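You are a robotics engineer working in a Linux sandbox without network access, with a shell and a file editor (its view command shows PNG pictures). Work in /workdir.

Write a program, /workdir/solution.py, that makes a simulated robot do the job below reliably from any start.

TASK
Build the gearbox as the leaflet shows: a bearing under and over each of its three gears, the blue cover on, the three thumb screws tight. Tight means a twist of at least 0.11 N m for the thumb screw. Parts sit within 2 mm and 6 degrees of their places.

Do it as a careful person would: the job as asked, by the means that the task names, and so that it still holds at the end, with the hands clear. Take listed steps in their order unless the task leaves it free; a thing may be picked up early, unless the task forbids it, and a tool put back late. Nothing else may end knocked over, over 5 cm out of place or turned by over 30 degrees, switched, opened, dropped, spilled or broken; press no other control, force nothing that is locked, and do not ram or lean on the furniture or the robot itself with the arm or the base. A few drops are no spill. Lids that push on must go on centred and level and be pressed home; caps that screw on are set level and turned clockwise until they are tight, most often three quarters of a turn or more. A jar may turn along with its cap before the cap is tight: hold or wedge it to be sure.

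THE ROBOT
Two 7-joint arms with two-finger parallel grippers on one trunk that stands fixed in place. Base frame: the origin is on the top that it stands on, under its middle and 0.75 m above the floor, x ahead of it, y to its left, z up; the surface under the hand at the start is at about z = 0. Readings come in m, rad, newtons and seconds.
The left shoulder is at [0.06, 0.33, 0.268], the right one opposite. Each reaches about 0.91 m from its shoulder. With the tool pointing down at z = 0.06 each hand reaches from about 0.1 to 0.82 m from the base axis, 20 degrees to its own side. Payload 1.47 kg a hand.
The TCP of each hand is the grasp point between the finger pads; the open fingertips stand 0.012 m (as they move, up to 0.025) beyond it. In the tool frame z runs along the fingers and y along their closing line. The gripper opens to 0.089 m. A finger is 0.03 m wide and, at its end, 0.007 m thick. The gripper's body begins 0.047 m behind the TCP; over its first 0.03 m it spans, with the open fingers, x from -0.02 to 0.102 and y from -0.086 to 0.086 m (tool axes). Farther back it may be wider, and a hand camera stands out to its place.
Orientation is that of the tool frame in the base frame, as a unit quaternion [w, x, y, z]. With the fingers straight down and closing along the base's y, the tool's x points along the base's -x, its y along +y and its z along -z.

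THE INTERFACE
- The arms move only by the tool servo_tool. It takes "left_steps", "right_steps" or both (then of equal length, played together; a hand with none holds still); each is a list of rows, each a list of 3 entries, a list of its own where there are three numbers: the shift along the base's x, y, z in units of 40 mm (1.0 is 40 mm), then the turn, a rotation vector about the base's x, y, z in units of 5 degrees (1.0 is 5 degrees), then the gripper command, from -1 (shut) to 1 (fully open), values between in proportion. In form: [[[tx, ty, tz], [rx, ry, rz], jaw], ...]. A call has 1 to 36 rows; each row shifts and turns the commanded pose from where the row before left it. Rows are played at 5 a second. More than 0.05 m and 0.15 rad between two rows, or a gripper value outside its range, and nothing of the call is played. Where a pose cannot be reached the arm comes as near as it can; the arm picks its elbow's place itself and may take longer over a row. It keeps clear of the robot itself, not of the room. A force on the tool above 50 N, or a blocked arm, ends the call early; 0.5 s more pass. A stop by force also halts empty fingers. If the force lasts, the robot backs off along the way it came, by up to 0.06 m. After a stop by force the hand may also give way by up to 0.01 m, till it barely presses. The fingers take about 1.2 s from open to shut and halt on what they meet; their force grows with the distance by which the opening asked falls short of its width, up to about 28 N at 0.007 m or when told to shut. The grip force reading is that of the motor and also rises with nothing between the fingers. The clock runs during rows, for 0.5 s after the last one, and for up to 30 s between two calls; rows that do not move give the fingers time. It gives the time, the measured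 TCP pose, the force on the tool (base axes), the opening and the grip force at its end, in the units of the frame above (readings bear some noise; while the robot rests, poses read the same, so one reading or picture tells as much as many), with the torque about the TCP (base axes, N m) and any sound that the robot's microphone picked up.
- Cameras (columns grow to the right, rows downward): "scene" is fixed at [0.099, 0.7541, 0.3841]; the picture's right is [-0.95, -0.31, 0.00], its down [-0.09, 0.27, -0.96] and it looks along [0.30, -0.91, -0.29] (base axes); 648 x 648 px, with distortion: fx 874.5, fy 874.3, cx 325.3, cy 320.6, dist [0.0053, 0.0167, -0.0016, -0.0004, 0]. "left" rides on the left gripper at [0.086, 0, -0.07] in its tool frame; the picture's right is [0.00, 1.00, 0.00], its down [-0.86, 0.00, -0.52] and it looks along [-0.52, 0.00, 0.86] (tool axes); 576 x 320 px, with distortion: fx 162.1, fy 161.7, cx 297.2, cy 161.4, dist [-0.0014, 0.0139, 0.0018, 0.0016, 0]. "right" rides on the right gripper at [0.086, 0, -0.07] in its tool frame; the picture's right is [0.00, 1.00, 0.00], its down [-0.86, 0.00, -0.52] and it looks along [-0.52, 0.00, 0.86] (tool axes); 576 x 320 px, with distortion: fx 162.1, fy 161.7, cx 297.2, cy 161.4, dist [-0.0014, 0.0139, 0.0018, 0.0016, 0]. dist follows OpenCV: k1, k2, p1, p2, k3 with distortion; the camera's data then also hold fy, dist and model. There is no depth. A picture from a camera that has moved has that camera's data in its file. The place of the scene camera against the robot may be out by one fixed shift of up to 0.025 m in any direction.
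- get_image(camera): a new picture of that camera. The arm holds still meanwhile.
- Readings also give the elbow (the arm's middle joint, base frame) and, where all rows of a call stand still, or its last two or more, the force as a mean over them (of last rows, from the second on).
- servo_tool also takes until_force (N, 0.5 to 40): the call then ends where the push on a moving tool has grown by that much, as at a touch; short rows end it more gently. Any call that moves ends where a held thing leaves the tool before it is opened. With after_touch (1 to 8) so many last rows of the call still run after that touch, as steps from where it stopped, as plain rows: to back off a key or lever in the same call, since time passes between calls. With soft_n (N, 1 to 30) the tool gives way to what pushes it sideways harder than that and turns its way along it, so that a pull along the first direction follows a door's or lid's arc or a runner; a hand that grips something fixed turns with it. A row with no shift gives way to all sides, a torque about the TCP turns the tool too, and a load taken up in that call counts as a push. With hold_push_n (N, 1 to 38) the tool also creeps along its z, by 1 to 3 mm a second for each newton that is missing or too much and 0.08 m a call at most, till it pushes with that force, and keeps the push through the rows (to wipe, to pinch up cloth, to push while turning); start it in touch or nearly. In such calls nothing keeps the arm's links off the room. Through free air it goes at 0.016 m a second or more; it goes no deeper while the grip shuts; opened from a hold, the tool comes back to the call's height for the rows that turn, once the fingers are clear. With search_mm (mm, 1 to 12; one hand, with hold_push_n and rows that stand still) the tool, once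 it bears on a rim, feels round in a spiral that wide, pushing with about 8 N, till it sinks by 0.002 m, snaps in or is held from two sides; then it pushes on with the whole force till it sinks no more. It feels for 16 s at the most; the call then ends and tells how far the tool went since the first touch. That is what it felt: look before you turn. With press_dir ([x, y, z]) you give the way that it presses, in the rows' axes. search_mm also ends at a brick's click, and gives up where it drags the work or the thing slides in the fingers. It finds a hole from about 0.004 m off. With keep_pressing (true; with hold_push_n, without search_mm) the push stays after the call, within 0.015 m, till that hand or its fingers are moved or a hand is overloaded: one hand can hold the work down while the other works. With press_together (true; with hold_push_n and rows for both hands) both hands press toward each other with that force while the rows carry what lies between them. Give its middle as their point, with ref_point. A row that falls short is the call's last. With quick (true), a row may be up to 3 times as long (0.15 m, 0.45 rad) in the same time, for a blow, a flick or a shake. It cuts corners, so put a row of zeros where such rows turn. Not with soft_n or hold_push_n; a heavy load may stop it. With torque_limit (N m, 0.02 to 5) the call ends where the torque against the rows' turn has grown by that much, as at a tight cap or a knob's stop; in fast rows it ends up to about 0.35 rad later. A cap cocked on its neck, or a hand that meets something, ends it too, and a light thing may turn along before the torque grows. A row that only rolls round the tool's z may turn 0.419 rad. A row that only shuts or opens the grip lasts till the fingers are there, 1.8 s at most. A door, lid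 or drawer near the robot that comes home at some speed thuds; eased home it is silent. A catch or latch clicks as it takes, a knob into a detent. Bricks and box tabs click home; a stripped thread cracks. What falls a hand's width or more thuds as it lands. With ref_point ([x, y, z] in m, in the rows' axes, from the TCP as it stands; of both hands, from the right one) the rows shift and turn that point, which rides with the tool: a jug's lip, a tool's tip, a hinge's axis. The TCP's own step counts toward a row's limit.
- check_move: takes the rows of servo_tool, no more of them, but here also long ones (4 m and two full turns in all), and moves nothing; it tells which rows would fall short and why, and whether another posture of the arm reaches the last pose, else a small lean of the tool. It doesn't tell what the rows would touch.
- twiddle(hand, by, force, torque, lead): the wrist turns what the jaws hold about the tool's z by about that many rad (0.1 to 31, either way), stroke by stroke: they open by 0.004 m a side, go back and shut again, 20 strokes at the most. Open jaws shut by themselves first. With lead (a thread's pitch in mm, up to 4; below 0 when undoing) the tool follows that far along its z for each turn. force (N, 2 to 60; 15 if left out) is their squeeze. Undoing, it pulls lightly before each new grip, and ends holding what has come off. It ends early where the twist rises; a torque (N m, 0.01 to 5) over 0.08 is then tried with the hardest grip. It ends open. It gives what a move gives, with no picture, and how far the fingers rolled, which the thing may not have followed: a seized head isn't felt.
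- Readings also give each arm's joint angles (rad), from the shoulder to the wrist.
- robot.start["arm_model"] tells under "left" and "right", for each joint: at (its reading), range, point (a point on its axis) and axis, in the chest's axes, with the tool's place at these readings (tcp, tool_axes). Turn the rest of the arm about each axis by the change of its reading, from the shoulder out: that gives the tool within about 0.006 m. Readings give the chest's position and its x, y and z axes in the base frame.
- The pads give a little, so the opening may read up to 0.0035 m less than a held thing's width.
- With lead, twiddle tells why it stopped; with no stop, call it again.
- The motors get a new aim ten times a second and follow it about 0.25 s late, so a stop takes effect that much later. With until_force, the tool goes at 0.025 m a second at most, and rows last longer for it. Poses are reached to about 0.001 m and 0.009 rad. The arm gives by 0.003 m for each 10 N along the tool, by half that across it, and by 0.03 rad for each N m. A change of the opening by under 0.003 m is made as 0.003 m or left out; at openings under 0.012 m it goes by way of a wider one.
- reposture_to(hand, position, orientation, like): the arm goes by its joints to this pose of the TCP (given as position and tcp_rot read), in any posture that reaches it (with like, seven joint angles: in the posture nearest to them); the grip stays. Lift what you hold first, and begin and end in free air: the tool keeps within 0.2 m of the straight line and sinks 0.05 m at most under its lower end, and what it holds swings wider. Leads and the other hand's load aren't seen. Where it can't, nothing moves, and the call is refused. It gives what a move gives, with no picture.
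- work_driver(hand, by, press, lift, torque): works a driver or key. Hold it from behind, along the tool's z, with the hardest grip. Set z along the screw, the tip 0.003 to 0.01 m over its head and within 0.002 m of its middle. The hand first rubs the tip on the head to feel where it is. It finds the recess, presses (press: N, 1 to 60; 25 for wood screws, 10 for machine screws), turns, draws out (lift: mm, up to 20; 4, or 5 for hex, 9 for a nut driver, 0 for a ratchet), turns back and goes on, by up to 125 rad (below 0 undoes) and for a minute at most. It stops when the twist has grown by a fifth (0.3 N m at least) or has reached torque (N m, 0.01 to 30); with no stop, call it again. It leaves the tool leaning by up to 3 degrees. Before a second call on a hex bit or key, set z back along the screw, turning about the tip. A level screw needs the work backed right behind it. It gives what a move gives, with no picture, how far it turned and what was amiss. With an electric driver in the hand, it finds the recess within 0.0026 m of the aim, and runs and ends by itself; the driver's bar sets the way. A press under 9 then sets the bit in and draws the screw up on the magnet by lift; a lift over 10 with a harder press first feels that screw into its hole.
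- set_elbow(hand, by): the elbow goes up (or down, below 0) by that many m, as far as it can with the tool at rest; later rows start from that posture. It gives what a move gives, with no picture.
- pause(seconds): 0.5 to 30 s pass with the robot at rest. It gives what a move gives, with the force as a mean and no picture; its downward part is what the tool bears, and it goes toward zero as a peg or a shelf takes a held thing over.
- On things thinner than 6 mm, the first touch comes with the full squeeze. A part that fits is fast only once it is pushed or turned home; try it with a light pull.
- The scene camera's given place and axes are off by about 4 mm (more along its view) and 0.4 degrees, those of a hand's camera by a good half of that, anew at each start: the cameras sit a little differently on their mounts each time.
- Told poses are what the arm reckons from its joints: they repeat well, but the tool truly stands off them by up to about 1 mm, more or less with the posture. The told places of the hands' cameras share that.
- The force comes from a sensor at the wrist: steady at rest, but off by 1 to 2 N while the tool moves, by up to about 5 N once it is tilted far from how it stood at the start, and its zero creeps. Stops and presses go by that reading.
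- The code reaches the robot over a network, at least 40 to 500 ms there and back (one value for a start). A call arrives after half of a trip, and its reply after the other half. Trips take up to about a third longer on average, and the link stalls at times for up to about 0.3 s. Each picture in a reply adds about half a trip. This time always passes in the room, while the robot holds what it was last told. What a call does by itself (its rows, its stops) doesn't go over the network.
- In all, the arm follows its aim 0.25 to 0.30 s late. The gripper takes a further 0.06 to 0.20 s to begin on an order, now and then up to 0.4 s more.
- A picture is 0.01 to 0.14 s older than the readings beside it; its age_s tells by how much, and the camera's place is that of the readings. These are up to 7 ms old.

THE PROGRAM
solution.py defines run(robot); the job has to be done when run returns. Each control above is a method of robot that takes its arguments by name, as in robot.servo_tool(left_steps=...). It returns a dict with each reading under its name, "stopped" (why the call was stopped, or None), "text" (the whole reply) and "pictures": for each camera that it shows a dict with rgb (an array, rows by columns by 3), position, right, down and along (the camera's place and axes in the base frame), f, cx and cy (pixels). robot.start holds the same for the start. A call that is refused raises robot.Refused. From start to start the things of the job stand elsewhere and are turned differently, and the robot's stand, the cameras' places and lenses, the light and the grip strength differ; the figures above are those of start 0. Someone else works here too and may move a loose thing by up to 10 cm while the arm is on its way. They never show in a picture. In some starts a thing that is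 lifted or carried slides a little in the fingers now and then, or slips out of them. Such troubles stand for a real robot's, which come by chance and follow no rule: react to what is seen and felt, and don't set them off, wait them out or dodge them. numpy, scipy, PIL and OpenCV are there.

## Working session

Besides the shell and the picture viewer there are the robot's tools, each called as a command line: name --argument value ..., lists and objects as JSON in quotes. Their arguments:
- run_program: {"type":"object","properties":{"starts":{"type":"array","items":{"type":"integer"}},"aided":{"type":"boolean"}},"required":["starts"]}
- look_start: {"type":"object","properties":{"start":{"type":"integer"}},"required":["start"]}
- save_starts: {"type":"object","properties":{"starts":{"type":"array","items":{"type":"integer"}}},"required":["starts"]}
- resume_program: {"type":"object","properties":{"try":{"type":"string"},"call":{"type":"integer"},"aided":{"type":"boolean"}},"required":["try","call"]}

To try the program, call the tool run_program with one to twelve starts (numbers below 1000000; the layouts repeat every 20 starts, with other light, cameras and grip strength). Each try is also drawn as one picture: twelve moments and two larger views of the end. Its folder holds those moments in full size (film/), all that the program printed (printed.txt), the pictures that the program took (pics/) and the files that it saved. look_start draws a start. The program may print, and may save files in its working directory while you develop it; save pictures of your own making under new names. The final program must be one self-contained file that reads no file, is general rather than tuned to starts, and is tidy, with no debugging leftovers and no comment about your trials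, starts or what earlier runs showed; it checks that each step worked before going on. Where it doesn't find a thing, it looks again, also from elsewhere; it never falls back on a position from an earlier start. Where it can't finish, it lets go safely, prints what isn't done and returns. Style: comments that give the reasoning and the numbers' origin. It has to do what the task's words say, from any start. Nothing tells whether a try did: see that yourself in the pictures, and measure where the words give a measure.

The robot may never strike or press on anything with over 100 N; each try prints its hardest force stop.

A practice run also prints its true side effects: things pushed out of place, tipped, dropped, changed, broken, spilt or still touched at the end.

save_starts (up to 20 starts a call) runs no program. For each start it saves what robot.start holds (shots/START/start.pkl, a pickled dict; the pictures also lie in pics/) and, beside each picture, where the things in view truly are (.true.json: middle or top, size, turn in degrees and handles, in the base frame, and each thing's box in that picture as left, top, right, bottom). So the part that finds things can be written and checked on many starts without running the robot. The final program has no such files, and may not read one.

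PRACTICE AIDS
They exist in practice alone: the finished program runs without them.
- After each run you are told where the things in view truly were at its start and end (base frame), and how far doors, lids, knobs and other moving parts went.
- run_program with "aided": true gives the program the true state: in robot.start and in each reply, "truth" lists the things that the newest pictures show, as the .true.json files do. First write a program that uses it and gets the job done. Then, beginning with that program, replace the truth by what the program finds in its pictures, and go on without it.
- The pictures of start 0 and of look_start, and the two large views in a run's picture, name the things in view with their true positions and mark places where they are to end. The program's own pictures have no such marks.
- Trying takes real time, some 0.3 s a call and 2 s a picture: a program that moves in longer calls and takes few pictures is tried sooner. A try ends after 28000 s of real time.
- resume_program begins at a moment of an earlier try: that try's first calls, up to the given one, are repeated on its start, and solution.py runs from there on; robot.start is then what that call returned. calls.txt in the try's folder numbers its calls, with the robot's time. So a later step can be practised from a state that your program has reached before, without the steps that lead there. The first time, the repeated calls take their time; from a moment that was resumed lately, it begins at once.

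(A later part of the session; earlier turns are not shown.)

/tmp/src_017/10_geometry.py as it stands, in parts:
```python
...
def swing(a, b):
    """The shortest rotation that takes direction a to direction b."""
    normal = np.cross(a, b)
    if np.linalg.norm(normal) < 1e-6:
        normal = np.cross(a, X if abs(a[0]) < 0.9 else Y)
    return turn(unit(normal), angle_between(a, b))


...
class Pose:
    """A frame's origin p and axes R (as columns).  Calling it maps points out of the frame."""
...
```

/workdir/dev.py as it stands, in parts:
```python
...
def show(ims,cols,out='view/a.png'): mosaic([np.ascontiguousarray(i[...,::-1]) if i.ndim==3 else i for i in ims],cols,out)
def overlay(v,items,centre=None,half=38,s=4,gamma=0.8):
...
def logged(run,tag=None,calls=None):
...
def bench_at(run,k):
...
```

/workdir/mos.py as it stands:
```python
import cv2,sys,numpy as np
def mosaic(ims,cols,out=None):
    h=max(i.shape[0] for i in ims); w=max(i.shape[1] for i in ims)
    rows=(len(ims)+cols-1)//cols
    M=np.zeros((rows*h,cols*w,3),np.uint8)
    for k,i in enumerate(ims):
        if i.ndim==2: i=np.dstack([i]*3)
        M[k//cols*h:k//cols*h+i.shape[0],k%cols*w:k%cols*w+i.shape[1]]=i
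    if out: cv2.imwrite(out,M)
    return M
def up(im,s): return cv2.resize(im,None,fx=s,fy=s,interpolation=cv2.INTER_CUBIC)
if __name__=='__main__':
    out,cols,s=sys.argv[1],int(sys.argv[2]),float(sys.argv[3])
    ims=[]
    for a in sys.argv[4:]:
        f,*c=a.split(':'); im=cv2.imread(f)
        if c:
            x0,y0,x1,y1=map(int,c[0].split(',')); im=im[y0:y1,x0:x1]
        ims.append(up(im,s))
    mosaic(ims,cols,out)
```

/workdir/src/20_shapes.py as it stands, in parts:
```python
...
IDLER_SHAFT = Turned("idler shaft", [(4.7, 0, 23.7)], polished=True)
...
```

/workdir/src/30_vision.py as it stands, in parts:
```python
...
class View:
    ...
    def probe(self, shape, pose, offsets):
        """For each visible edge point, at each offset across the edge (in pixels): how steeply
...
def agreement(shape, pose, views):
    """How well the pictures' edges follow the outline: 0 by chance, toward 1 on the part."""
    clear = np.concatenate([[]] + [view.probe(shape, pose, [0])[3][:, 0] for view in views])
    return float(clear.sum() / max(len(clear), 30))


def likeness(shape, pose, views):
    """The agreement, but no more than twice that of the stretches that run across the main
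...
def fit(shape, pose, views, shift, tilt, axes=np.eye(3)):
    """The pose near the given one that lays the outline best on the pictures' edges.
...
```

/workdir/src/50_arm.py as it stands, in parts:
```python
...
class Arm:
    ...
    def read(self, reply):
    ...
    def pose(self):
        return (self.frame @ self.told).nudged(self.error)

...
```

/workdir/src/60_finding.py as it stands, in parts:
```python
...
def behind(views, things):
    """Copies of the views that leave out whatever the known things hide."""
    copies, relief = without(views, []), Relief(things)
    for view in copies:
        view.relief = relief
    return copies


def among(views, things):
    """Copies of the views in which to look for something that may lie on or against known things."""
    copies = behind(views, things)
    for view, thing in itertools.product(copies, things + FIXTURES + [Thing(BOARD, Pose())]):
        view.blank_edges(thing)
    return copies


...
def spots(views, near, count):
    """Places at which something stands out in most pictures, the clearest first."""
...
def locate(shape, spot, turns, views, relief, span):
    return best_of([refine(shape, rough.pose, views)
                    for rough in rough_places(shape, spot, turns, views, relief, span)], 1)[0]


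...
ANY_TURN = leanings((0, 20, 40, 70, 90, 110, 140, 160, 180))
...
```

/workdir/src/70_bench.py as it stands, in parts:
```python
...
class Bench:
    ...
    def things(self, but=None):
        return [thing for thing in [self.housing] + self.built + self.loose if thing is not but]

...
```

```bash
cd /workdir; cat > /tmp/a.py <<'EOF'
exec(open("/workdir/dev.py").read())
run='018_start4'; b=bench_at(run,3)
b.loose=[t for t in b.loose if t.shape is not IDLER_SHAFT]
vs=logged(run,calls=list(range(217,228))); print([v.registered for v in vs])
known=b.things()
def P(mid,axis): return Pose(mid,swing(Z,np.array(axis,float)))@Pose(-IDLER_SHAFT.middle)
am=among(vs,known); be=behind(vs,known)
sp=spots(am,np.array([-1.5,-26,79]),28); print(np.array(sp).round().tolist())
t0=time.time()
for name,V in(('among',am),('behind',be)):
    r=locate(IDLER_SHAFT,np.array([-1,-16,30.]),ANY_TURN,V,V[0].relief,10); print(name,r.middle,r.pose.axis,r.score,agreement(IDLER_SHAFT,r.pose,V),time.time()-t0)
    best=max((fit(IDLER_SHAFT,P((-1,-16,32),(x,1,z)),V,2,8) for x in(-.15,0,.15) for z in (-.2,0,.2)),key=lambda p:agreement(IDLER_SHAFT,p,V))
    print('  true?',best(IDLER_SHAFT.middle),best.axis,agreement(IDLER_SHAFT,best,V),likeness(IDLER_SHAFT,best,V),sum(len(v.probe(IDLER_SHAFT,best,[0])[0]) for v in V))
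ims=[overlay(v,[(IDLER_SHAFT,best)],half=30,s=3) for v in be]
for v in am:
    v.rgb=(v.rgb*(0.4+0.6*v.free[...,None])).astype(np.uint8); ims.append(overlay(v,[(IDLER_SHAFT,best)],half=30,s=3))
show(ims,6)
EOF
python3 /tmp/a.py
```

```text
[True, True, True, True, True, True]
[[38.0, -190.0, 23.0], [38.0, -174.0, 39.0], [-152.0, -40.0, 23.0], [-164.0, -44.0, 7.0], [-100.0, -44.0, 23.0], [-38.0, -22.0, 23.0], [-140.0, -32.0, 23.0], [-28.0, -160.0, 23.0], [-80.0, -148.0, 39.0], [-82.0, -160.0, 23.0], [-140.0, -106.0, 23.0], [-94.0, -38.0, 39.0], [50.0, -48.0, 23.0], [-84.0, 0.0, 23.0], [-48.0, 48.0, 23.0], [-90.0, -110.0, 23.0], [-36.0, 48.0, 23.0], [-10.0, 64.0, 23.0], [-48.0, 0.0, 23.0], [-90.0, 46.0, 23.0], [-32.0, -46.0, 23.0], [-2.0, -46.0, 39.0], [48.0, 0.0, 23.0], [30.0, -46.0, 23.0], [48.0, 48.0, 23.0], [-122.0, -104.0, 39.0], [34.0, -20.0, 23.0], [98.0, 0.0, 23.0]]
among [ -8.89 -24.92  37.67] [-0.3  -0.61 -0.73] -0.12174726864793396 0.3600290815796211 0.18524646759033203
  true? [ -0.96 -16.26  31.3 ] [-0.1   0.97  0.22] 0.4700090005819328 0.22888815906030585 23
behind [ -1.49 -14.83  30.87] [-0.   -0.94 -0.34] 0.4318632937674873 0.4406959923811122 0.507056474685669
  true? [ -1.68 -16.21  30.86] [0.01 0.98 0.18] 0.47307997030732063 0.47307997030732063 197
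```

View /workdir/view/a.png

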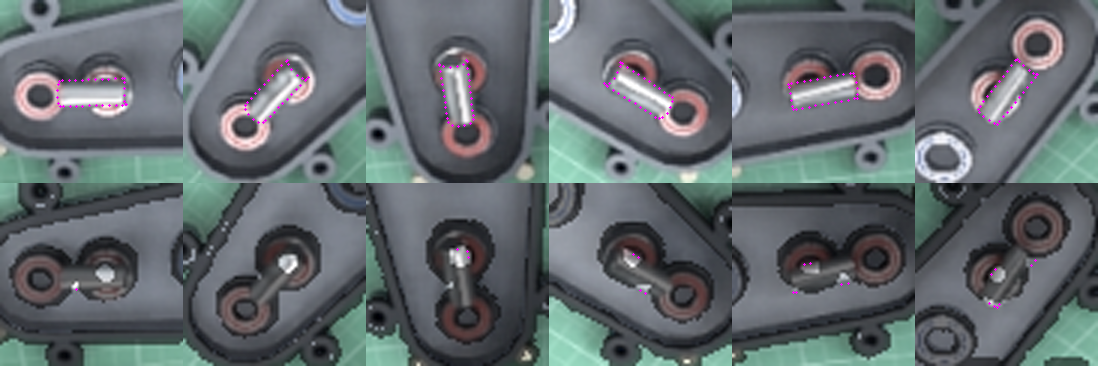

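```bash
cd /workdir; ls; wc -l src/*.py; cat build.sh; cat src/00*.py src/10_geometry.py src/20_shapes.py
```

```text
build.sh
calls.py
dev.py
dv.py
ed.py
ev_rec.py
exp
exp_base.py
exp_base2.py
mos.py
pics
runs
shots
solution.py
src
start0
view
wrap.py
  122 src/10_geometry.py
  176 src/20_shapes.py
  230 src/30_vision.py
   81 src/40_room.py
  251 src/50_arm.py
  206 src/60_finding.py
   81 src/65_grips.py
  233 src/70_bench.py
  242 src/80_handling.py
  243 src/90_job.py
 1865 total
#!/bin/bash
# build.sh [exp/file.py]  -> solution.py (with the dev wrapper if an experiment is named)
cd /workdir
if [ -n "$1" ]; then cat src/*.py wrap.py "$1" > solution.py; else cat src/*.py > solution.py; fi
python3 -c "import ast;ast.parse(open('solution.py').read())" && wc -l solution.py
"""Builds the gearbox in the order of its leaflet.

The cutting mat on the parts board carries a 10 mm grid.  Every hand picture is registered to
that grid, so the camera, the hand and the parts are all known in one frame, the board's, free
of the errors of the camera mount and of the arm.  Parts are found by fitting their outlines
to several pictures.  They are put in by feel, and each is checked in place before the next.

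Lengths are in mm and angles in degrees.  The board's frame has its origin under the board's
middle at table level, x toward the leaflet, y to the robot's left and z up.
"""
import copy
import functools
import itertools
import re

import cv2
import numpy as np
from scipy import ndimage
from scipy.spatial.transform import Rotation

X, Y, Z = np.eye(3)
HAND_DOWN = np.diag([-1.0, 1.0, -1.0])  # fingers down, closing along y, camera toward -x


class Setback(Exception):
    """An attempt did not work out; the step may be tried again."""


class Stuck(Exception):
    """The job cannot be carried on."""


# ------------------------------------------------------------------------------- geometry

def unit(v):
    return v / np.maximum(np.linalg.norm(v, axis=-1, keepdims=True), 1e-9)


def turn(axis, degrees):
    return Rotation.from_rotvec(np.multiply.outer(np.radians(degrees), axis)).as_matrix()


def rotation_vector(R):
    return Rotation.from_matrix(R).as_rotvec()


def angle_between(a, b):
    return np.degrees(np.arccos(np.clip(unit(a) @ unit(b), -1, 1)))


def swing(a, b):
    """The shortest rotation that takes direction a to direction b."""
    normal = np.cross(a, b)
    if np.linalg.norm(normal) < 1e-6:
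        normal = np.cross(a, X if abs(a[0]) < 0.9 else Y)
    return turn(unit(normal), angle_between(a, b))


def wrap(degrees):
    return (degrees + 180) % 360 - 180


def bearing_of(v):
    return np.degrees(np.arctan2(v[1], v[0]))


def on_circle(degrees):
    a = np.radians(degrees)
    return np.stack([np.cos(a), np.sin(a), 0 * a], -1)


class Pose:
    """A frame's origin p and axes R (as columns).  Calling it maps points out of the frame."""

    def __init__(self, p=(0, 0, 0), R=None):
        self.p = np.array(p, float)
        self.R = np.eye(3) if R is None else np.array(R, float)

    def __call__(self, points):
        return np.asarray(points) @ self.R.T + self.p

    def __matmul__(self, other):
        return Pose(self(other.p), self.R @ other.R)

    def inverse(self):
        return Pose(-self.p @ self.R, self.R.T)

    def moved(self, by):
        return Pose(self.p + by, self.R)

    def nudged(self, step):
        """Shifted by step[:3] and turned about its origin by step[3:] (radians)."""
        return Pose(self.p + step[:3], Rotation.from_rotvec(step[3:]).as_matrix() @ self.R)

    def step_from(self, other):
        return np.r_[self.p - other.p, rotation_vector(self.R @ other.R.T)]

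    @property
    def axis(self):
        return self.R[:, 2]


def stiffness(shift, tilt, axes=np.eye(3)):
    """Information matrix of a pose known to so many mm and degrees along and about `axes`."""
    sigma = np.r_[np.broadcast_to(shift, 3), np.radians(np.broadcast_to(tilt, 3))]
    frame = np.kron(np.eye(2), axes)
    return frame @ np.diag(sigma ** -2.0) @ frame.T


def robust_step(J, miss, weight, prior, off_prior, scale):
    """Least squares step for J @ step = miss in which misses beyond `scale` count for little."""
    step = np.zeros(6)
    for softness in (3, 2, 1.4, 1, 1):
        w = weight / (1 + ((miss - J @ step) / (scale * softness)) ** 2) ** 2
        step = np.linalg.solve((J.T * w) @ J + prior, (J.T * w) @ miss - prior @ off_prior)
    return step


def peak_offset(left, middle, right):
    """Where a parabola through three samples peaks, in samples from the middle one."""
    return np.clip(0.5 * (left - right) / np.minimum(left - 2 * middle + right, -1e-9), -1, 1)


# --------------------------------------------------------------- the kit and the gripper
# All sizes are those of the kit itself, measured against the mat's grid.

MAT = 16.0                               # height of the board's top
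BOARD_HALF = np.array([140.0, 260.0])
DIFF_SEAT, IDLER_SEAT, TOP_SEAT = (0, 28), (0, -11), (0, -35)
BOSSES = [(0, 66), (-33, -30), (33, -30)]
FLOOR, POCKET_RIM, WALL_RIM = 19.0, 23.0, 29.0
SMALL_POSTS = [(-25, -125), (-85, -125), (-25, -175), (-85, -175)]
LARGE_POSTS = [(-85, 130), (-85, 190)]
POST_TOP = 24.0                          # where a bearing rests on its post


class Turned:
    """A part that is round about its z axis, with its origin at the middle of its lower end.

    steps are its cylinders (radius, from, to); rings are further circles on its end faces
    (radius, height, +1 if facing up).  A polished part's underside mirrors the ground, so
    that no edge shows there.
    """

    def __init__(self, name, steps, rings=(), polished=False):
        self.name, self.steps, self.polished = name, np.array(steps, float), polished
        self.reversible = len(steps) == 1
        self.length, self.radius = self.steps[:, 2].max(), self.steps[:, 0].max()
        self.middle = Z * self.length / 2
        circles = [(r, h, 0) for r, *ends in steps for h in ends] + list(rings)
        rows = []
        for r, h, facing in circles:
            count = 2 * max(4, int(np.pi * r / 2.2))
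            rows += [(r, a, h, facing) for a in (np.arange(count) + 0.5) * 2 * np.pi / count]
        self.circle_count = len(rows)
        for r, low, high in steps:
            heights = np.linspace(low + 1, high - 1, max(2, int((high - low) / 2.2)))
            rows += [(r, side, h, 0) for side in (-1, 1) for h in heights]
        self.marks = np.array(rows).T
        self.blocks = [np.concatenate([on_circle(np.arange(0, 360, 22.5)) * r + Z * h for h in ends])
                       for r, *ends in steps]
        self.skin = np.concatenate([on_circle(np.arange(0, 360, 90 / np.ceil(r / 2))) * r + Z * h
                                    for r, low, high in steps
                                    for h in np.linspace(low, high, int((high - low) / 4) + 2)])

    def contains(self, points, margin):
        r, h = np.hypot(points[:, 0], points[:, 1])[:, None], points[:, 2:]
        radius, low, high = self.steps.T
        return bool(np.any((r < radius + margin) & (h > low - margin) & (h < high + margin)))

    def outline(self, p, R, eye):
        """Edge points, their tangents and whether `eye` sees them, for a stack of poses."""
        r, a, h, facing = self.marks
        axis = R[:, :, 2]
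        eye_h = np.sum((eye - p) * axis, 1)[:, None]
        across = eye - p - eye_h * axis
        eye_r = np.linalg.norm(across, axis=1)[:, None] + 1e-6
        frame = np.stack([unit(across), np.cross(axis, unit(across)), axis], 1)
        flank = np.arange(len(r)) >= self.circle_count
        a = np.where(flank, a * np.arccos(np.minimum(r / eye_r, 1)), a)
        x, y = r * np.cos(a), r * np.sin(a)
        seen = (facing * (eye_h - h) >= 0) & (~flank | (eye_r > r))
        if self.polished:
            seen &= flank | (x * frame[:, 0, 2:] + y * frame[:, 1, 2:] > -0.2 * r)
        dx, dy, dh = eye_r - x, -y, eye_h - h + 1e-6
        square = dx * dx + dy * dy + 1e-9
        nearest = -(x * dx + y * dy) / square
        for radius, low, high in self.steps + (-0.15, 0.15, -0.15):
            # The line of sight is inside this cylinder from `enter` to `leave`.
            half = np.sqrt(np.maximum(nearest ** 2 - (x * x + y * y - radius ** 2) / square, 0))
            ends = (low - h) / dh, (high - h) / dh
            enter = np.maximum(np.maximum(nearest - half, np.minimum(*ends)), 0)
            leave = np.minimum(nearest + half, np.maximum(*ends))
            seen &= leave <= enter
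        tangent = np.where(flank[:, None], Z, np.stack([-np.sin(a), np.cos(a), 0 * a], -1))
        return np.stack([x, y, h + 0 * x], -1) @ frame + p[:, None], tangent @ frame, seen


class Casing:
    """A part that is not round: loops of edges that face up, and the convex blocks it is made of."""

    reversible = False

    def __init__(self, name, loops, blocks, middle):
        self.name, self.blocks, self.middle = name, blocks, np.array(middle, float)
        self.skin = np.concatenate([(block * t + np.roll(block, 1, 0) * (1 - t))
                                    for block in blocks for t in (0.25, 0.5, 0.75, 1)])
        points, tangents = [], []
        for loop in loops:
            for a, b in zip(loop, np.roll(loop, -1, 0)):
                count = max(1, round(np.linalg.norm(b - a) / 2.5))
                points += [a + (b - a) * (i + 0.5) / count for i in range(count)]
                tangents += [unit(b - a)] * count
        self.points, self.tangents = np.array(points), np.array(tangents)

    def contains(self, points, margin):
        return bool(np.any(np.all((points > self.skin.min(0) - margin) & (points < self.skin.max(0) + margin), 1)))

    def outline(self, p, R, eye):
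        points = self.points @ R.transpose(0, 2, 1) + p[:, None]
        seen = np.sum((eye - points) * R[:, None, :, 2], -1) > 0
        return points, self.tangents @ R.transpose(0, 2, 1), seen


def ring(x, y, radius, z):
    """A polygon whose sides touch the circle, so that their middles lie on it."""
    count = max(10, int(radius * 2.5))
    return on_circle(np.arange(count) * 360 / count) * radius / np.cos(np.pi / count) + (x, y, z)


def wall(inset, z):
    """The housing's outline: two halves of sixteen-sided figures round the outer gears."""
    half = on_circle(np.linspace(0, 180, 9))
    return np.r_[half * (31 - inset) + (*DIFF_SEAT, z), -half * (25 - inset) + (*TOP_SEAT, z)]


def box(x0, x1, y0, y1, z0, z1, spacing=np.inf):
    """Points on a box's faces; without a spacing, its corners."""
    ticks = [np.linspace(a, b, 2 + int(abs(b - a) / spacing)) for a, b in ((x0, x1), (y0, y1), (z0, z1))]
    points = np.array(list(itertools.product(*ticks)))
    return points[np.any((points == (x0, y0, z0)) | (points == (x1, y1, z1)), 1)]


SMALL_BEARING = Turned("small bearing", [(9.5, 0, 7)],
                       [(r, h, f) for r in (5, 6.6, 8) for h, f in ((0, -1), (7, 1))])
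LARGE_BEARING = Turned("large bearing", [(12, 0, 7)],
                       [(r, h, f) for r in (7.5, 9.1, 10.4) for h, f in ((0, -1), (7, 1))])
IDLER_SHAFT = Turned("idler shaft", [(4.7, 0, 23.7)], polished=True)
IDLER_GEAR = Turned("idler gear", [(14.4, 0, 10)],
                    [(r, h, f) for r in (4.9, 12.6) for h, f in ((0, -1), (10, 1))])
DIFF_GEAR = Turned("differential gear", [(7.2, 0, 7), (25.5, 7, 17), (7.2, 17, 32.7)])
TOP_SHAFT = Turned("top shaft", [(4.7, 0, 7), (10.5, 7, 17), (4.7, 17, 29), (3.2, 29, 43.6)],
                   [(8.5, 7, -1), (8.5, 17, 1)])
SCREW = Turned("thumb screw", [(2, 0, 26), (8, 26, 36)], polished=True)

LOWER_HALF = Casing(
    "lower half",
    [wall(0, WALL_RIM), wall(2.5, WALL_RIM)]
    + [ring(*b, r, z) for b in BOSSES for r, z in ((6.25, WALL_RIM), (2.5, WALL_RIM - 0.8))],
    [np.r_[wall(0, MAT), wall(0, POCKET_RIM)]]
    + [np.concatenate([wall(inset, z)[[i - 1, i]] for inset in (0, 2.5) for z in (MAT, WALL_RIM)])
       for i in range(18)]
    + [np.r_[ring(*b, 6.25, MAT), ring(*b, 6.25, WALL_RIM)] for b in BOSSES],
    (0, 6, WALL_RIM))

PLANK = box(-BOARD_HALF[0], BOARD_HALF[0], -BOARD_HALF[1], BOARD_HALF[1], 0, MAT)
BOARD = Casing("board", [PLANK[[0, 2, 6, 4]], PLANK[[1, 3, 7, 5]]], [PLANK], (0, 0, MAT))

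COVER_TOP = 17.5
HANDLE = (-7, 7, -7.5, 10, COVER_TOP, 32)
COVER = Casing(
    "cover",
    [wall(0, COVER_TOP), ring(*DIFF_SEAT, 7.8, COVER_TOP), ring(*TOP_SEAT, 5.2, COVER_TOP),
     box(*HANDLE)[[1, 3, 7, 5]]] + [ring(*b, 6.4, COVER_TOP) for b in BOSSES],
    [np.r_[wall(0, 0), wall(0, COVER_TOP)], box(*HANDLE)]
    + [np.r_[ring(*b, 6.4, 0), ring(*b, 6.4, COVER_TOP)] for b in BOSSES],
    (0, 6, COVER_TOP))


def fingertip(opening):
    """How far the fingertips stand beyond the TCP: they swing on 55 mm links."""
    return np.sqrt(55 ** 2 - (opening / 2 - 9) ** 2) - 30.04


def finger_boxes(opening):
    """Each finger's pad and the rib on its back, in the tool frame."""
    tip, half = fingertip(opening), opening / 2
    return [(-width, width, side * half, side * (half + thick), tip - 38, tip - short)
            for side in (-1, 1) for width, thick, short in ((15, 7, 0), (6, 13, 8))]


def hand_boxes(opening):
    """The fingers' links, the gripper's body, the camera and the wrist, in the tool frame."""
    tip, half = fingertip(opening), opening / 2
    links = [(-15, 15, side * inner, side * (half + reach), -60, tip - short)
             for side in (-1, 1) for inner, reach, short in ((half, 20, 32), (10, 41, 56))]
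    return links + [(-22, 22, -45, 45, -77, -47), (-38, 38, -52, 52, -160, -70),
                    (38, 104, -22, 22, -110, -57), (-60, 60, -60, 60, -300, -160)]cat: 'src/00*.py': No such file or directory
```

```bash
cd /workdir; cat src/30_vision.py src/40_room.py
```

```text
# --------------------------------------------------------------------------------- vision

def greenish(rgb):
    """Where a picture shows the mat.  Ratios of the colours do not change with the light."""
    r, g, b = np.log(cv2.GaussianBlur(rgb.astype(np.float32), (0, 0), 0.8) + 4).transpose(2, 0, 1)
    return (g - r > 0.12) & (g - b > 0.04) & (g - b < 1.1 * (g - r))


def as_complex(pairs):
    return np.ascontiguousarray(pairs, np.float32).view(np.complex64)[..., 0]


def as_pairs(numbers):
    return numbers[..., None].view(np.float32)


def sample(image, uv):
    """The image's values at any array of pixel places; 0 outside it."""
    count = uv.size // 2
    rows = np.zeros((count // 1024 + 1, 1024, 2), np.float32)  # remap takes 32767 a side at most
    rows.reshape(-1, 2)[:count] = uv.reshape(-1, 2)
    values = cv2.remap(image, rows, None, cv2.INTER_LINEAR)
    return values.reshape(-1, *image.shape[2:])[:count].reshape(uv.shape[:-1] + image.shape[2:])


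def told_camera(picture):
    """The camera's pose in the base frame, as the robot tells it."""
    axes = np.array([picture["right"], picture["down"], picture["along"]]).T
    return Pose(np.multiply(picture["position"], 1000), Rotation.from_matrix(axes).as_matrix())


class View:
    """A picture, the pose of its camera, and the maps that are worked out from it."""

    def __init__(self, picture, pose):
        self.rgb, self.pose = picture["rgb"], pose
        self.focal = np.array([picture["f"], picture.get("fy", picture["f"])])
        self.centre = np.array([picture["cx"], picture["cy"]])
        self.lens = np.array(picture.get("dist", np.zeros(5)), float)
        self.free = np.zeros(self.rgb.shape[:2], np.float32)  # 1 where nothing is in the way
        self.free[3:-3, 3:-3] = 1
        self.relief = None                                    # things that may hide others
        self.registered = False
        # In the logarithm an edge is as strong in shade as in light; 25 keeps grain in the
        # darkest parts from counting as edges.
        tone = cv2.GaussianBlur(np.log(self.rgb.astype(np.float32) + 25), (0, 0), 0.6)
        # Changes of hue count for more than changes of brightness, which glints and shadows make too.
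        stressed = tone + 2 * (tone - tone.mean(2, keepdims=True))
        self.slopes = [cv2.Scharr(stressed, -1, dx, 1 - dx, scale=1 / 32) for dx in (1, 0)]
        gx, gy = self.slopes
        xx, yy, xy = (cv2.GaussianBlur(np.mean(m, 2), (0, 0), 0.7) for m in (gx * gx, gy * gy, gx * gy))
        self.faint = max(0.03, 2.5 * float(np.sqrt(np.median(xx + yy))))
        # Edge directions as doubled angles: length 1 on a clear edge and 0 on an even surface.
        edges = np.dstack([xx - yy, 2 * xy]) / (xx + yy + self.faint ** 2)[..., None]
        self.edges = as_complex(cv2.GaussianBlur(edges, (0, 0), 0.8))

    def project(self, points):
        q = (np.asarray(points) - self.pose.p) @ self.pose.R
        depth = np.maximum(q[..., 2], 1e-3)
        x, y = np.clip(q[..., 0] / depth, -4, 4), np.clip(q[..., 1] / depth, -4, 4)
        k1, k2, p1, p2, k3 = self.lens
        r2 = x * x + y * y
        gain = 1 + r2 * (k1 + r2 * (k2 + r2 * k3))
        bent = np.stack([x * gain + 2 * p1 * x * y + p2 * (r2 + 2 * x * x),
                         y * gain + 2 * p2 * x * y + p1 * (r2 + 2 * y * y)], -1)
        return np.where((r2 < 6)[..., None], bent * self.focal + self.centre, -100)

    def sees(self, points):
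        return sample(self.free, self.project(points)) > 0.99

    def hide(self, points, margin=2):
        """Marks what lies behind a convex thing as not seen."""
        uv = self.project(points)
        uv = uv[uv[:, 0] != -100]
        if len(uv) > 2:
            hull = cv2.convexHull(np.round(uv).astype(np.int32))
            cv2.fillConvexPoly(self.free, hull, 0)
            cv2.polylines(self.free, [hull], True, 0, 2 * margin + 1)

    def blank_edges(self, thing):
        """Marks a known thing's edges as not seen, so that they cannot pass for another's."""
        _, uv, along = self.showing(thing.shape, thing.pose)
        cv2.polylines(self.free, np.round(np.stack([uv - 1.3 * along, uv + 1.3 * along], 1)).astype(np.int32), False, 0, 2)

    def ridges(self):
        """For x and for y: how much brighter the mat is than beside it, at 0.5 mm steps along
        that axis in each 10 mm strip, and where the mat shows at all."""
        xs, ys = (np.arange(-h, h + 0.1, 0.5) for h in BOARD_HALF)
        uv = self.project(np.stack(np.broadcast_arrays(xs[:, None], ys, MAT), -1)).astype(np.float32)
        mat = cv2.erode(greenish(self.rgb) * self.free, np.ones((3, 3)))
        grey = np.log(self.rgb.astype(np.float32).mean(2) + 4)
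        grey, mat = cv2.remap(grey, uv, None, cv2.INTER_CUBIC), cv2.remap(mat, uv, None, cv2.INTER_LINEAR)
        for image, clear in ((grey, mat > 0.9), (grey.T, mat.T > 0.9)):
            strips = (len(image), -1, 20)
            profile = image[:, :-1].reshape(strips)[:, :, 3:18].mean(2)
            yield (ndimage.gaussian_filter1d(profile, 1.3, 0) - ndimage.gaussian_filter1d(profile, 3, 0),
                   ndimage.minimum_filter1d(clear[:, :-1].reshape(strips).all(2), 17, 0))

    def grid_offset(self):
        """By how much the grid appears shifted, up to 25 mm: every fifth line is a bolder one."""
        offset = np.zeros(3)
        for axis, (ridge, clear) in enumerate(self.ridges()):
            phase = (np.arange(len(ridge)) - int(2 * BOARD_HALF[axis])) % 100
            folded = np.bincount(phase, np.sum(ridge * clear, 1)) / (np.bincount(phase, clear.sum(1)) + 5)
            offset[axis] = wrap(3.6 * np.argmax(folded + np.tile(folded.reshape(5, 20).mean(0), 5))) / 7.2
        return offset

    def grid_lines(self, reach):
        """Each visible 10 mm piece of a grid line: its axis, its true place, where it appears."""
        found, n = [], round(reach * 2)
        for axis, (ridge, clear) in enumerate(self.ridges()):
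            lines = np.arange(20, len(ridge) - 19, 20)
            window = ridge[lines[:, None] + np.arange(-n, n + 1)]
            best = window.argmax(1)
            i, j = np.nonzero(clear[lines] & (best > 0) & (best < 2 * n) & (window.max(1) > 0.003))
            k = best[i, j]
            place = lines[i] / 2 - BOARD_HALF[axis]
            appears = np.full((len(i), 3), MAT)
            appears[:, axis] = place + (k - n + peak_offset(*(window[i, k + d, j] for d in (-1, 0, 1)))) / 2
            appears[:, 1 - axis] = j * 10 + 5 - BOARD_HALF[1 - axis]
            found.append((np.full(len(i), axis), place, appears))
        return [np.concatenate(column) for column in zip(*found)]

    def register(self, rough):
        """Corrects the camera's pose so that the grid lines fall in place.  It is known to 1.5 mm
        beforehand, or, if `rough`, not even to within one square of the grid."""
        if rough:
            self.pose = self.pose.moved(-self.grid_offset())
        expected = self.pose
        prior = stiffness(5, 0.8) if rough else stiffness(1.5, 0.25)
        for reach in (4.5, 3.5, 2) if rough else (3.5, 2):
            axis, place, appears = self.grid_lines(reach)
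            if min(np.sum(axis == 0), np.sum(axis == 1)) < 30:
                self.pose = expected
                return False
            across, ray, row = np.eye(3)[axis], appears - self.pose.p, np.arange(len(axis))
            pixel = 1 / np.linalg.norm(self.project(appears + across) - self.project(appears), axis=1)
            sigma = np.hypot(0.2 * pixel, 0.15)
            slide = across - Z * (ray[row, axis] / ray[:, 2])[:, None]
            J = np.hstack([slide, np.cross(ray, slide)]) / sigma[:, None]
            miss = (place - appears[row, axis]) / sigma
            step = robust_step(J, miss, 0.2, prior, self.pose.step_from(expected), max(2, 1.2 * reach))
            self.pose = self.pose.nudged(step)
        self.registered = bool(np.median(abs(miss - J @ step)) < 1.2)
        if not self.registered:
            self.pose = expected
        return self.registered

    def outline(self, shape, p, R):
        """A shape's edge points, their pixels, 1 mm along the edge in pixels, and which show."""
        points, tangents, seen = shape.outline(p, R, self.pose.p)
        uv = self.project(points)
        return points, uv, (self.project(points + 0.2 * tangents) - uv) * 5, seen

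    def showing(self, shape, pose):
        """The same for one pose, and only for the points that lie in the picture and are not hidden."""
        points, uv, along, seen = self.outline(shape, pose.p[None], pose.R[None])
        seen &= np.all((uv > 0) & (uv < self.free.shape[::-1]), -1) & (abs(along).max(-1) < 20)
        if self.relief:
            seen &= ~self.relief.hides(points[0], self.pose.p)
        return points[seen], uv[seen], along[seen]

    def probe(self, shape, pose, offsets):
        """For each visible edge point, at each offset across the edge (in pixels): how steeply
        the picture changes, and how clearly that is an edge of the right direction (-1 to 1)."""
        points, uv, along = self.showing(shape, pose)
        free = sample(self.free, uv) > 0.99
        points, uv, along = points[free], uv[free], along[free]
        normals = unit(along[:, ::-1] * (-1, 1))
        probes = uv[:, None] + normals[:, None] * np.reshape(offsets, (-1, 1))
        # Three samples a third of a gear tooth apart smooth the teeth away.
        gx, gy = (sum(sample(g, probes + k * along[:, None]) for k in (-1.05, 0, 1.05)) / 3 for g in self.slopes)
        nx, ny = normals.T[..., None, None]
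        across, lengthwise = np.mean((gx * nx + gy * ny) ** 2, 2), np.mean((gx * ny - gy * nx) ** 2, 2)
        return points, normals, np.sqrt(across), (across - lengthwise) / (across + lengthwise + self.faint ** 2)


def agreement(shape, pose, views):
    """How well the pictures' edges follow the outline: 0 by chance, toward 1 on the part."""
    clear = np.concatenate([[]] + [view.probe(shape, pose, [0])[3][:, 0] for view in views])
    return float(clear.sum() / max(len(clear), 30))


def likeness(shape, pose, views):
    """The agreement, but no more than twice that of the stretches that run across the main
    direction: a few long straight edges would otherwise pass for a part seen from its side."""
    crossing = [[]]
    for view in views:
        _, normals, _, clear = view.probe(shape, pose, [0])
        direction = as_complex(normals) ** 2
        main = direction @ np.maximum(clear[:, 0], 0)
        crossing.append(clear[(direction * np.conj(main)).real < 0, 0])
    crossing = np.concatenate(crossing)
    return min(agreement(shape, pose, views), 2 * float(crossing.sum()) / max(len(crossing), 15))


def fit(shape, pose, views, shift, tilt, axes=np.eye(3)):
    """The pose near the given one that lays the outline best on the pictures' edges.

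    shift (mm) and tilt (degrees) say how far off the pose may be, along and about `axes`.
    Polished parts are full of glints that would trap a nearest-edge fit, so steps are drawn at
    random, and their spread is narrowed round the best ones.
    """
    pivot, random = Pose(shape.middle), np.random.default_rng(0)
    now = first = pose @ pivot
    sigma = np.r_[np.broadcast_to(shift, 3), np.radians(np.broadcast_to(tilt, 3))]
    basis = np.kron(np.eye(2), axes) * sigma
    offsets = np.arange(-7, 7.1, 0.25)
    done = np.zeros(6)
    for spread in (1.0, 0.25):
        J, merit = [np.zeros((0, 6))], [np.zeros((0, len(offsets)))]
        for view in views:
            points, normals, slope, clear = view.probe(shape, now @ pivot.inverse(), offsets)
            crest = slope / (ndimage.maximum_filter1d(slope, 9, 1) + 1e-6)
            merit.append(np.maximum(clear, 0) * slope ** 0.3 * crest ** 3)
            moves = view.project(points + 0.1 * np.eye(3)[:, None]) - view.project(points)
            pull = 10 * np.sum(moves * normals, 2).T
            J.append(np.hstack([pull, np.cross(points - now.p, pull)]))
        J, merit = np.vstack(J) @ basis, np.vstack(merit).astype(np.float32)
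        mean, scatter = np.zeros(6), spread * np.eye(6)
        for _ in range(7 if len(J) else 0):
            steps = mean + random.standard_normal((500, 6)) @ scatter.T
            places = np.dstack(np.broadcast_arrays(4 * (steps @ J.T - offsets[0]), np.arange(len(J))))
            score = sample(merit, places).sum(1) - 0.4 * np.sum((done + steps) ** 2, 1)
            best = steps[np.argsort(-score)[:25]]
            mean, scatter = best.mean(0), np.linalg.cholesky(1.3 * np.cov(best.T) + 1e-8 * np.eye(6))
        done += mean
        now = first.nudged(basis @ done)
    return now @ pivot.inverse()

# ------------------------------------------------------------------------------- the room

class Thing:
    """A part and where it was last seen."""

    def __init__(self, shape, pose, score=1.0):
        self.shape, self.pose, self.score = shape, pose, score
        self.failed = []  # hand poses in which taking it did not work

    @property
    def middle(self):
        return self.pose(self.shape.middle)


def ground(points):
    """The height of the board or the table under points."""
    return MAT * np.all(abs(np.asarray(points)[..., :2]) <= BOARD_HALF, -1)


def fixtures(places, steps, bore=0):
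    shape = Turned("fixture", steps, [(bore, h, 1) for h in steps[0][1:] if bore])
    return [Thing(shape, Pose((*place, MAT))) for place in places]


# What is fixed to the board: the posts with their pins, the pegs round the housing and the rims
# of its pockets, three sleeves and three rings.
FIXTURES = (fixtures(SMALL_POSTS, [(7.5, 0, 8), (4.7, 8, 11)]) + fixtures(LARGE_POSTS, [(10, 0, 8), (7.2, 8, 11)])
            + fixtures([(s * x, y) for s in (-1, 1) for x, y in ((35.6, 28), (25.3, 53), (21, -56))], [(4, 0, 8)])
            + fixtures([TOP_SEAT, IDLER_SEAT], [(10.8, 3, 7)], 9.7) + fixtures([DIFF_SEAT], [(13.3, 3, 7)], 12.2)
            + fixtures([(-95, y) for y in (-55, 0, 55)], [(6.5, 0, 14)], 2.3) + fixtures([(0, 135)], [(11.5, 0, 5)], 7.6)
            + fixtures([(85, 135)], [(9, 0, 5)], 5.2) + fixtures([(-15, 205)], [(9, 0, 7)], 5.2))


def blocks_of(things):
    return [thing.pose(block) for thing in things for block in thing.shape.blocks]


class Relief:
    """The height of whatever stands at each place, in 1 mm cells, to keep the hands off it."""

    CORNER, SIZE = np.array([-520, -800]), (1100, 1600)

    def __init__(self, things):
        x, y = np.arange(self.SIZE[0])[:, None] + self.CORNER[0], np.arange(self.SIZE[1]) + self.CORNER[1]
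        # The leaflet leans back from a foot 20 mm behind the board; there is a bin to the left
        # and a wall to the right.
        self.heights = np.float32(np.clip((x - 160) / 0.728, 0, 270)) * (abs(y) < 270)
        self.heights[(y > 420) & (x > -165)] = 115
        self.heights[:, y < -635] = 900
        for block in [PLANK] + blocks_of(FIXTURES + things):
            self.add(block)
        self.widened = {}

    def add(self, block):
        cells = np.clip(np.round(block[:, :2] - self.CORNER), 0, np.subtract(self.SIZE, 1)).astype(np.int32)
        low, high = cells.min(0), cells.max(0) + 1
        patch = np.zeros(high - low, np.float32)
        cv2.fillConvexPoly(patch, cv2.convexHull((cells - low)[:, ::-1].copy()), float(block[:, 2].max()))
        window = self.heights[low[0]:high[0], low[1]:high[1]]
        np.maximum(window, patch, out=window)

    def headroom(self, points, margin):
        """How far the points are above everything that lies within `margin` mm to their side."""
        if margin not in self.widened:
            disc = cv2.getStructuringElement(cv2.MORPH_ELLIPSE, (2 * margin + 1,) * 2)
            self.widened[margin] = cv2.dilate(self.heights, disc)
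        cells = np.round(points[..., 1::-1] - self.CORNER[::-1])
        return (points[..., 2] - sample(self.widened[margin], cells)).min(-1)

    def hides(self, points, eye):
        """Which of the points have something between them and the eye."""
        rays = points[:, None] + unit(eye - points)[:, None] * np.reshape((2, 4, 7, 11, 16, 22, 29, 37), (-1, 1))
        return self.headroom(rays, 0) < -0.5


@functools.lru_cache(None)
def hand_points(opening):
    """Points all over the fingers, and all over the rest of the hand, in the tool frame."""
    return (np.concatenate([box(*b, spacing=4) for b in finger_boxes(opening)]),
            np.concatenate([box(*b, spacing=14) for b in hand_boxes(opening)]))
```

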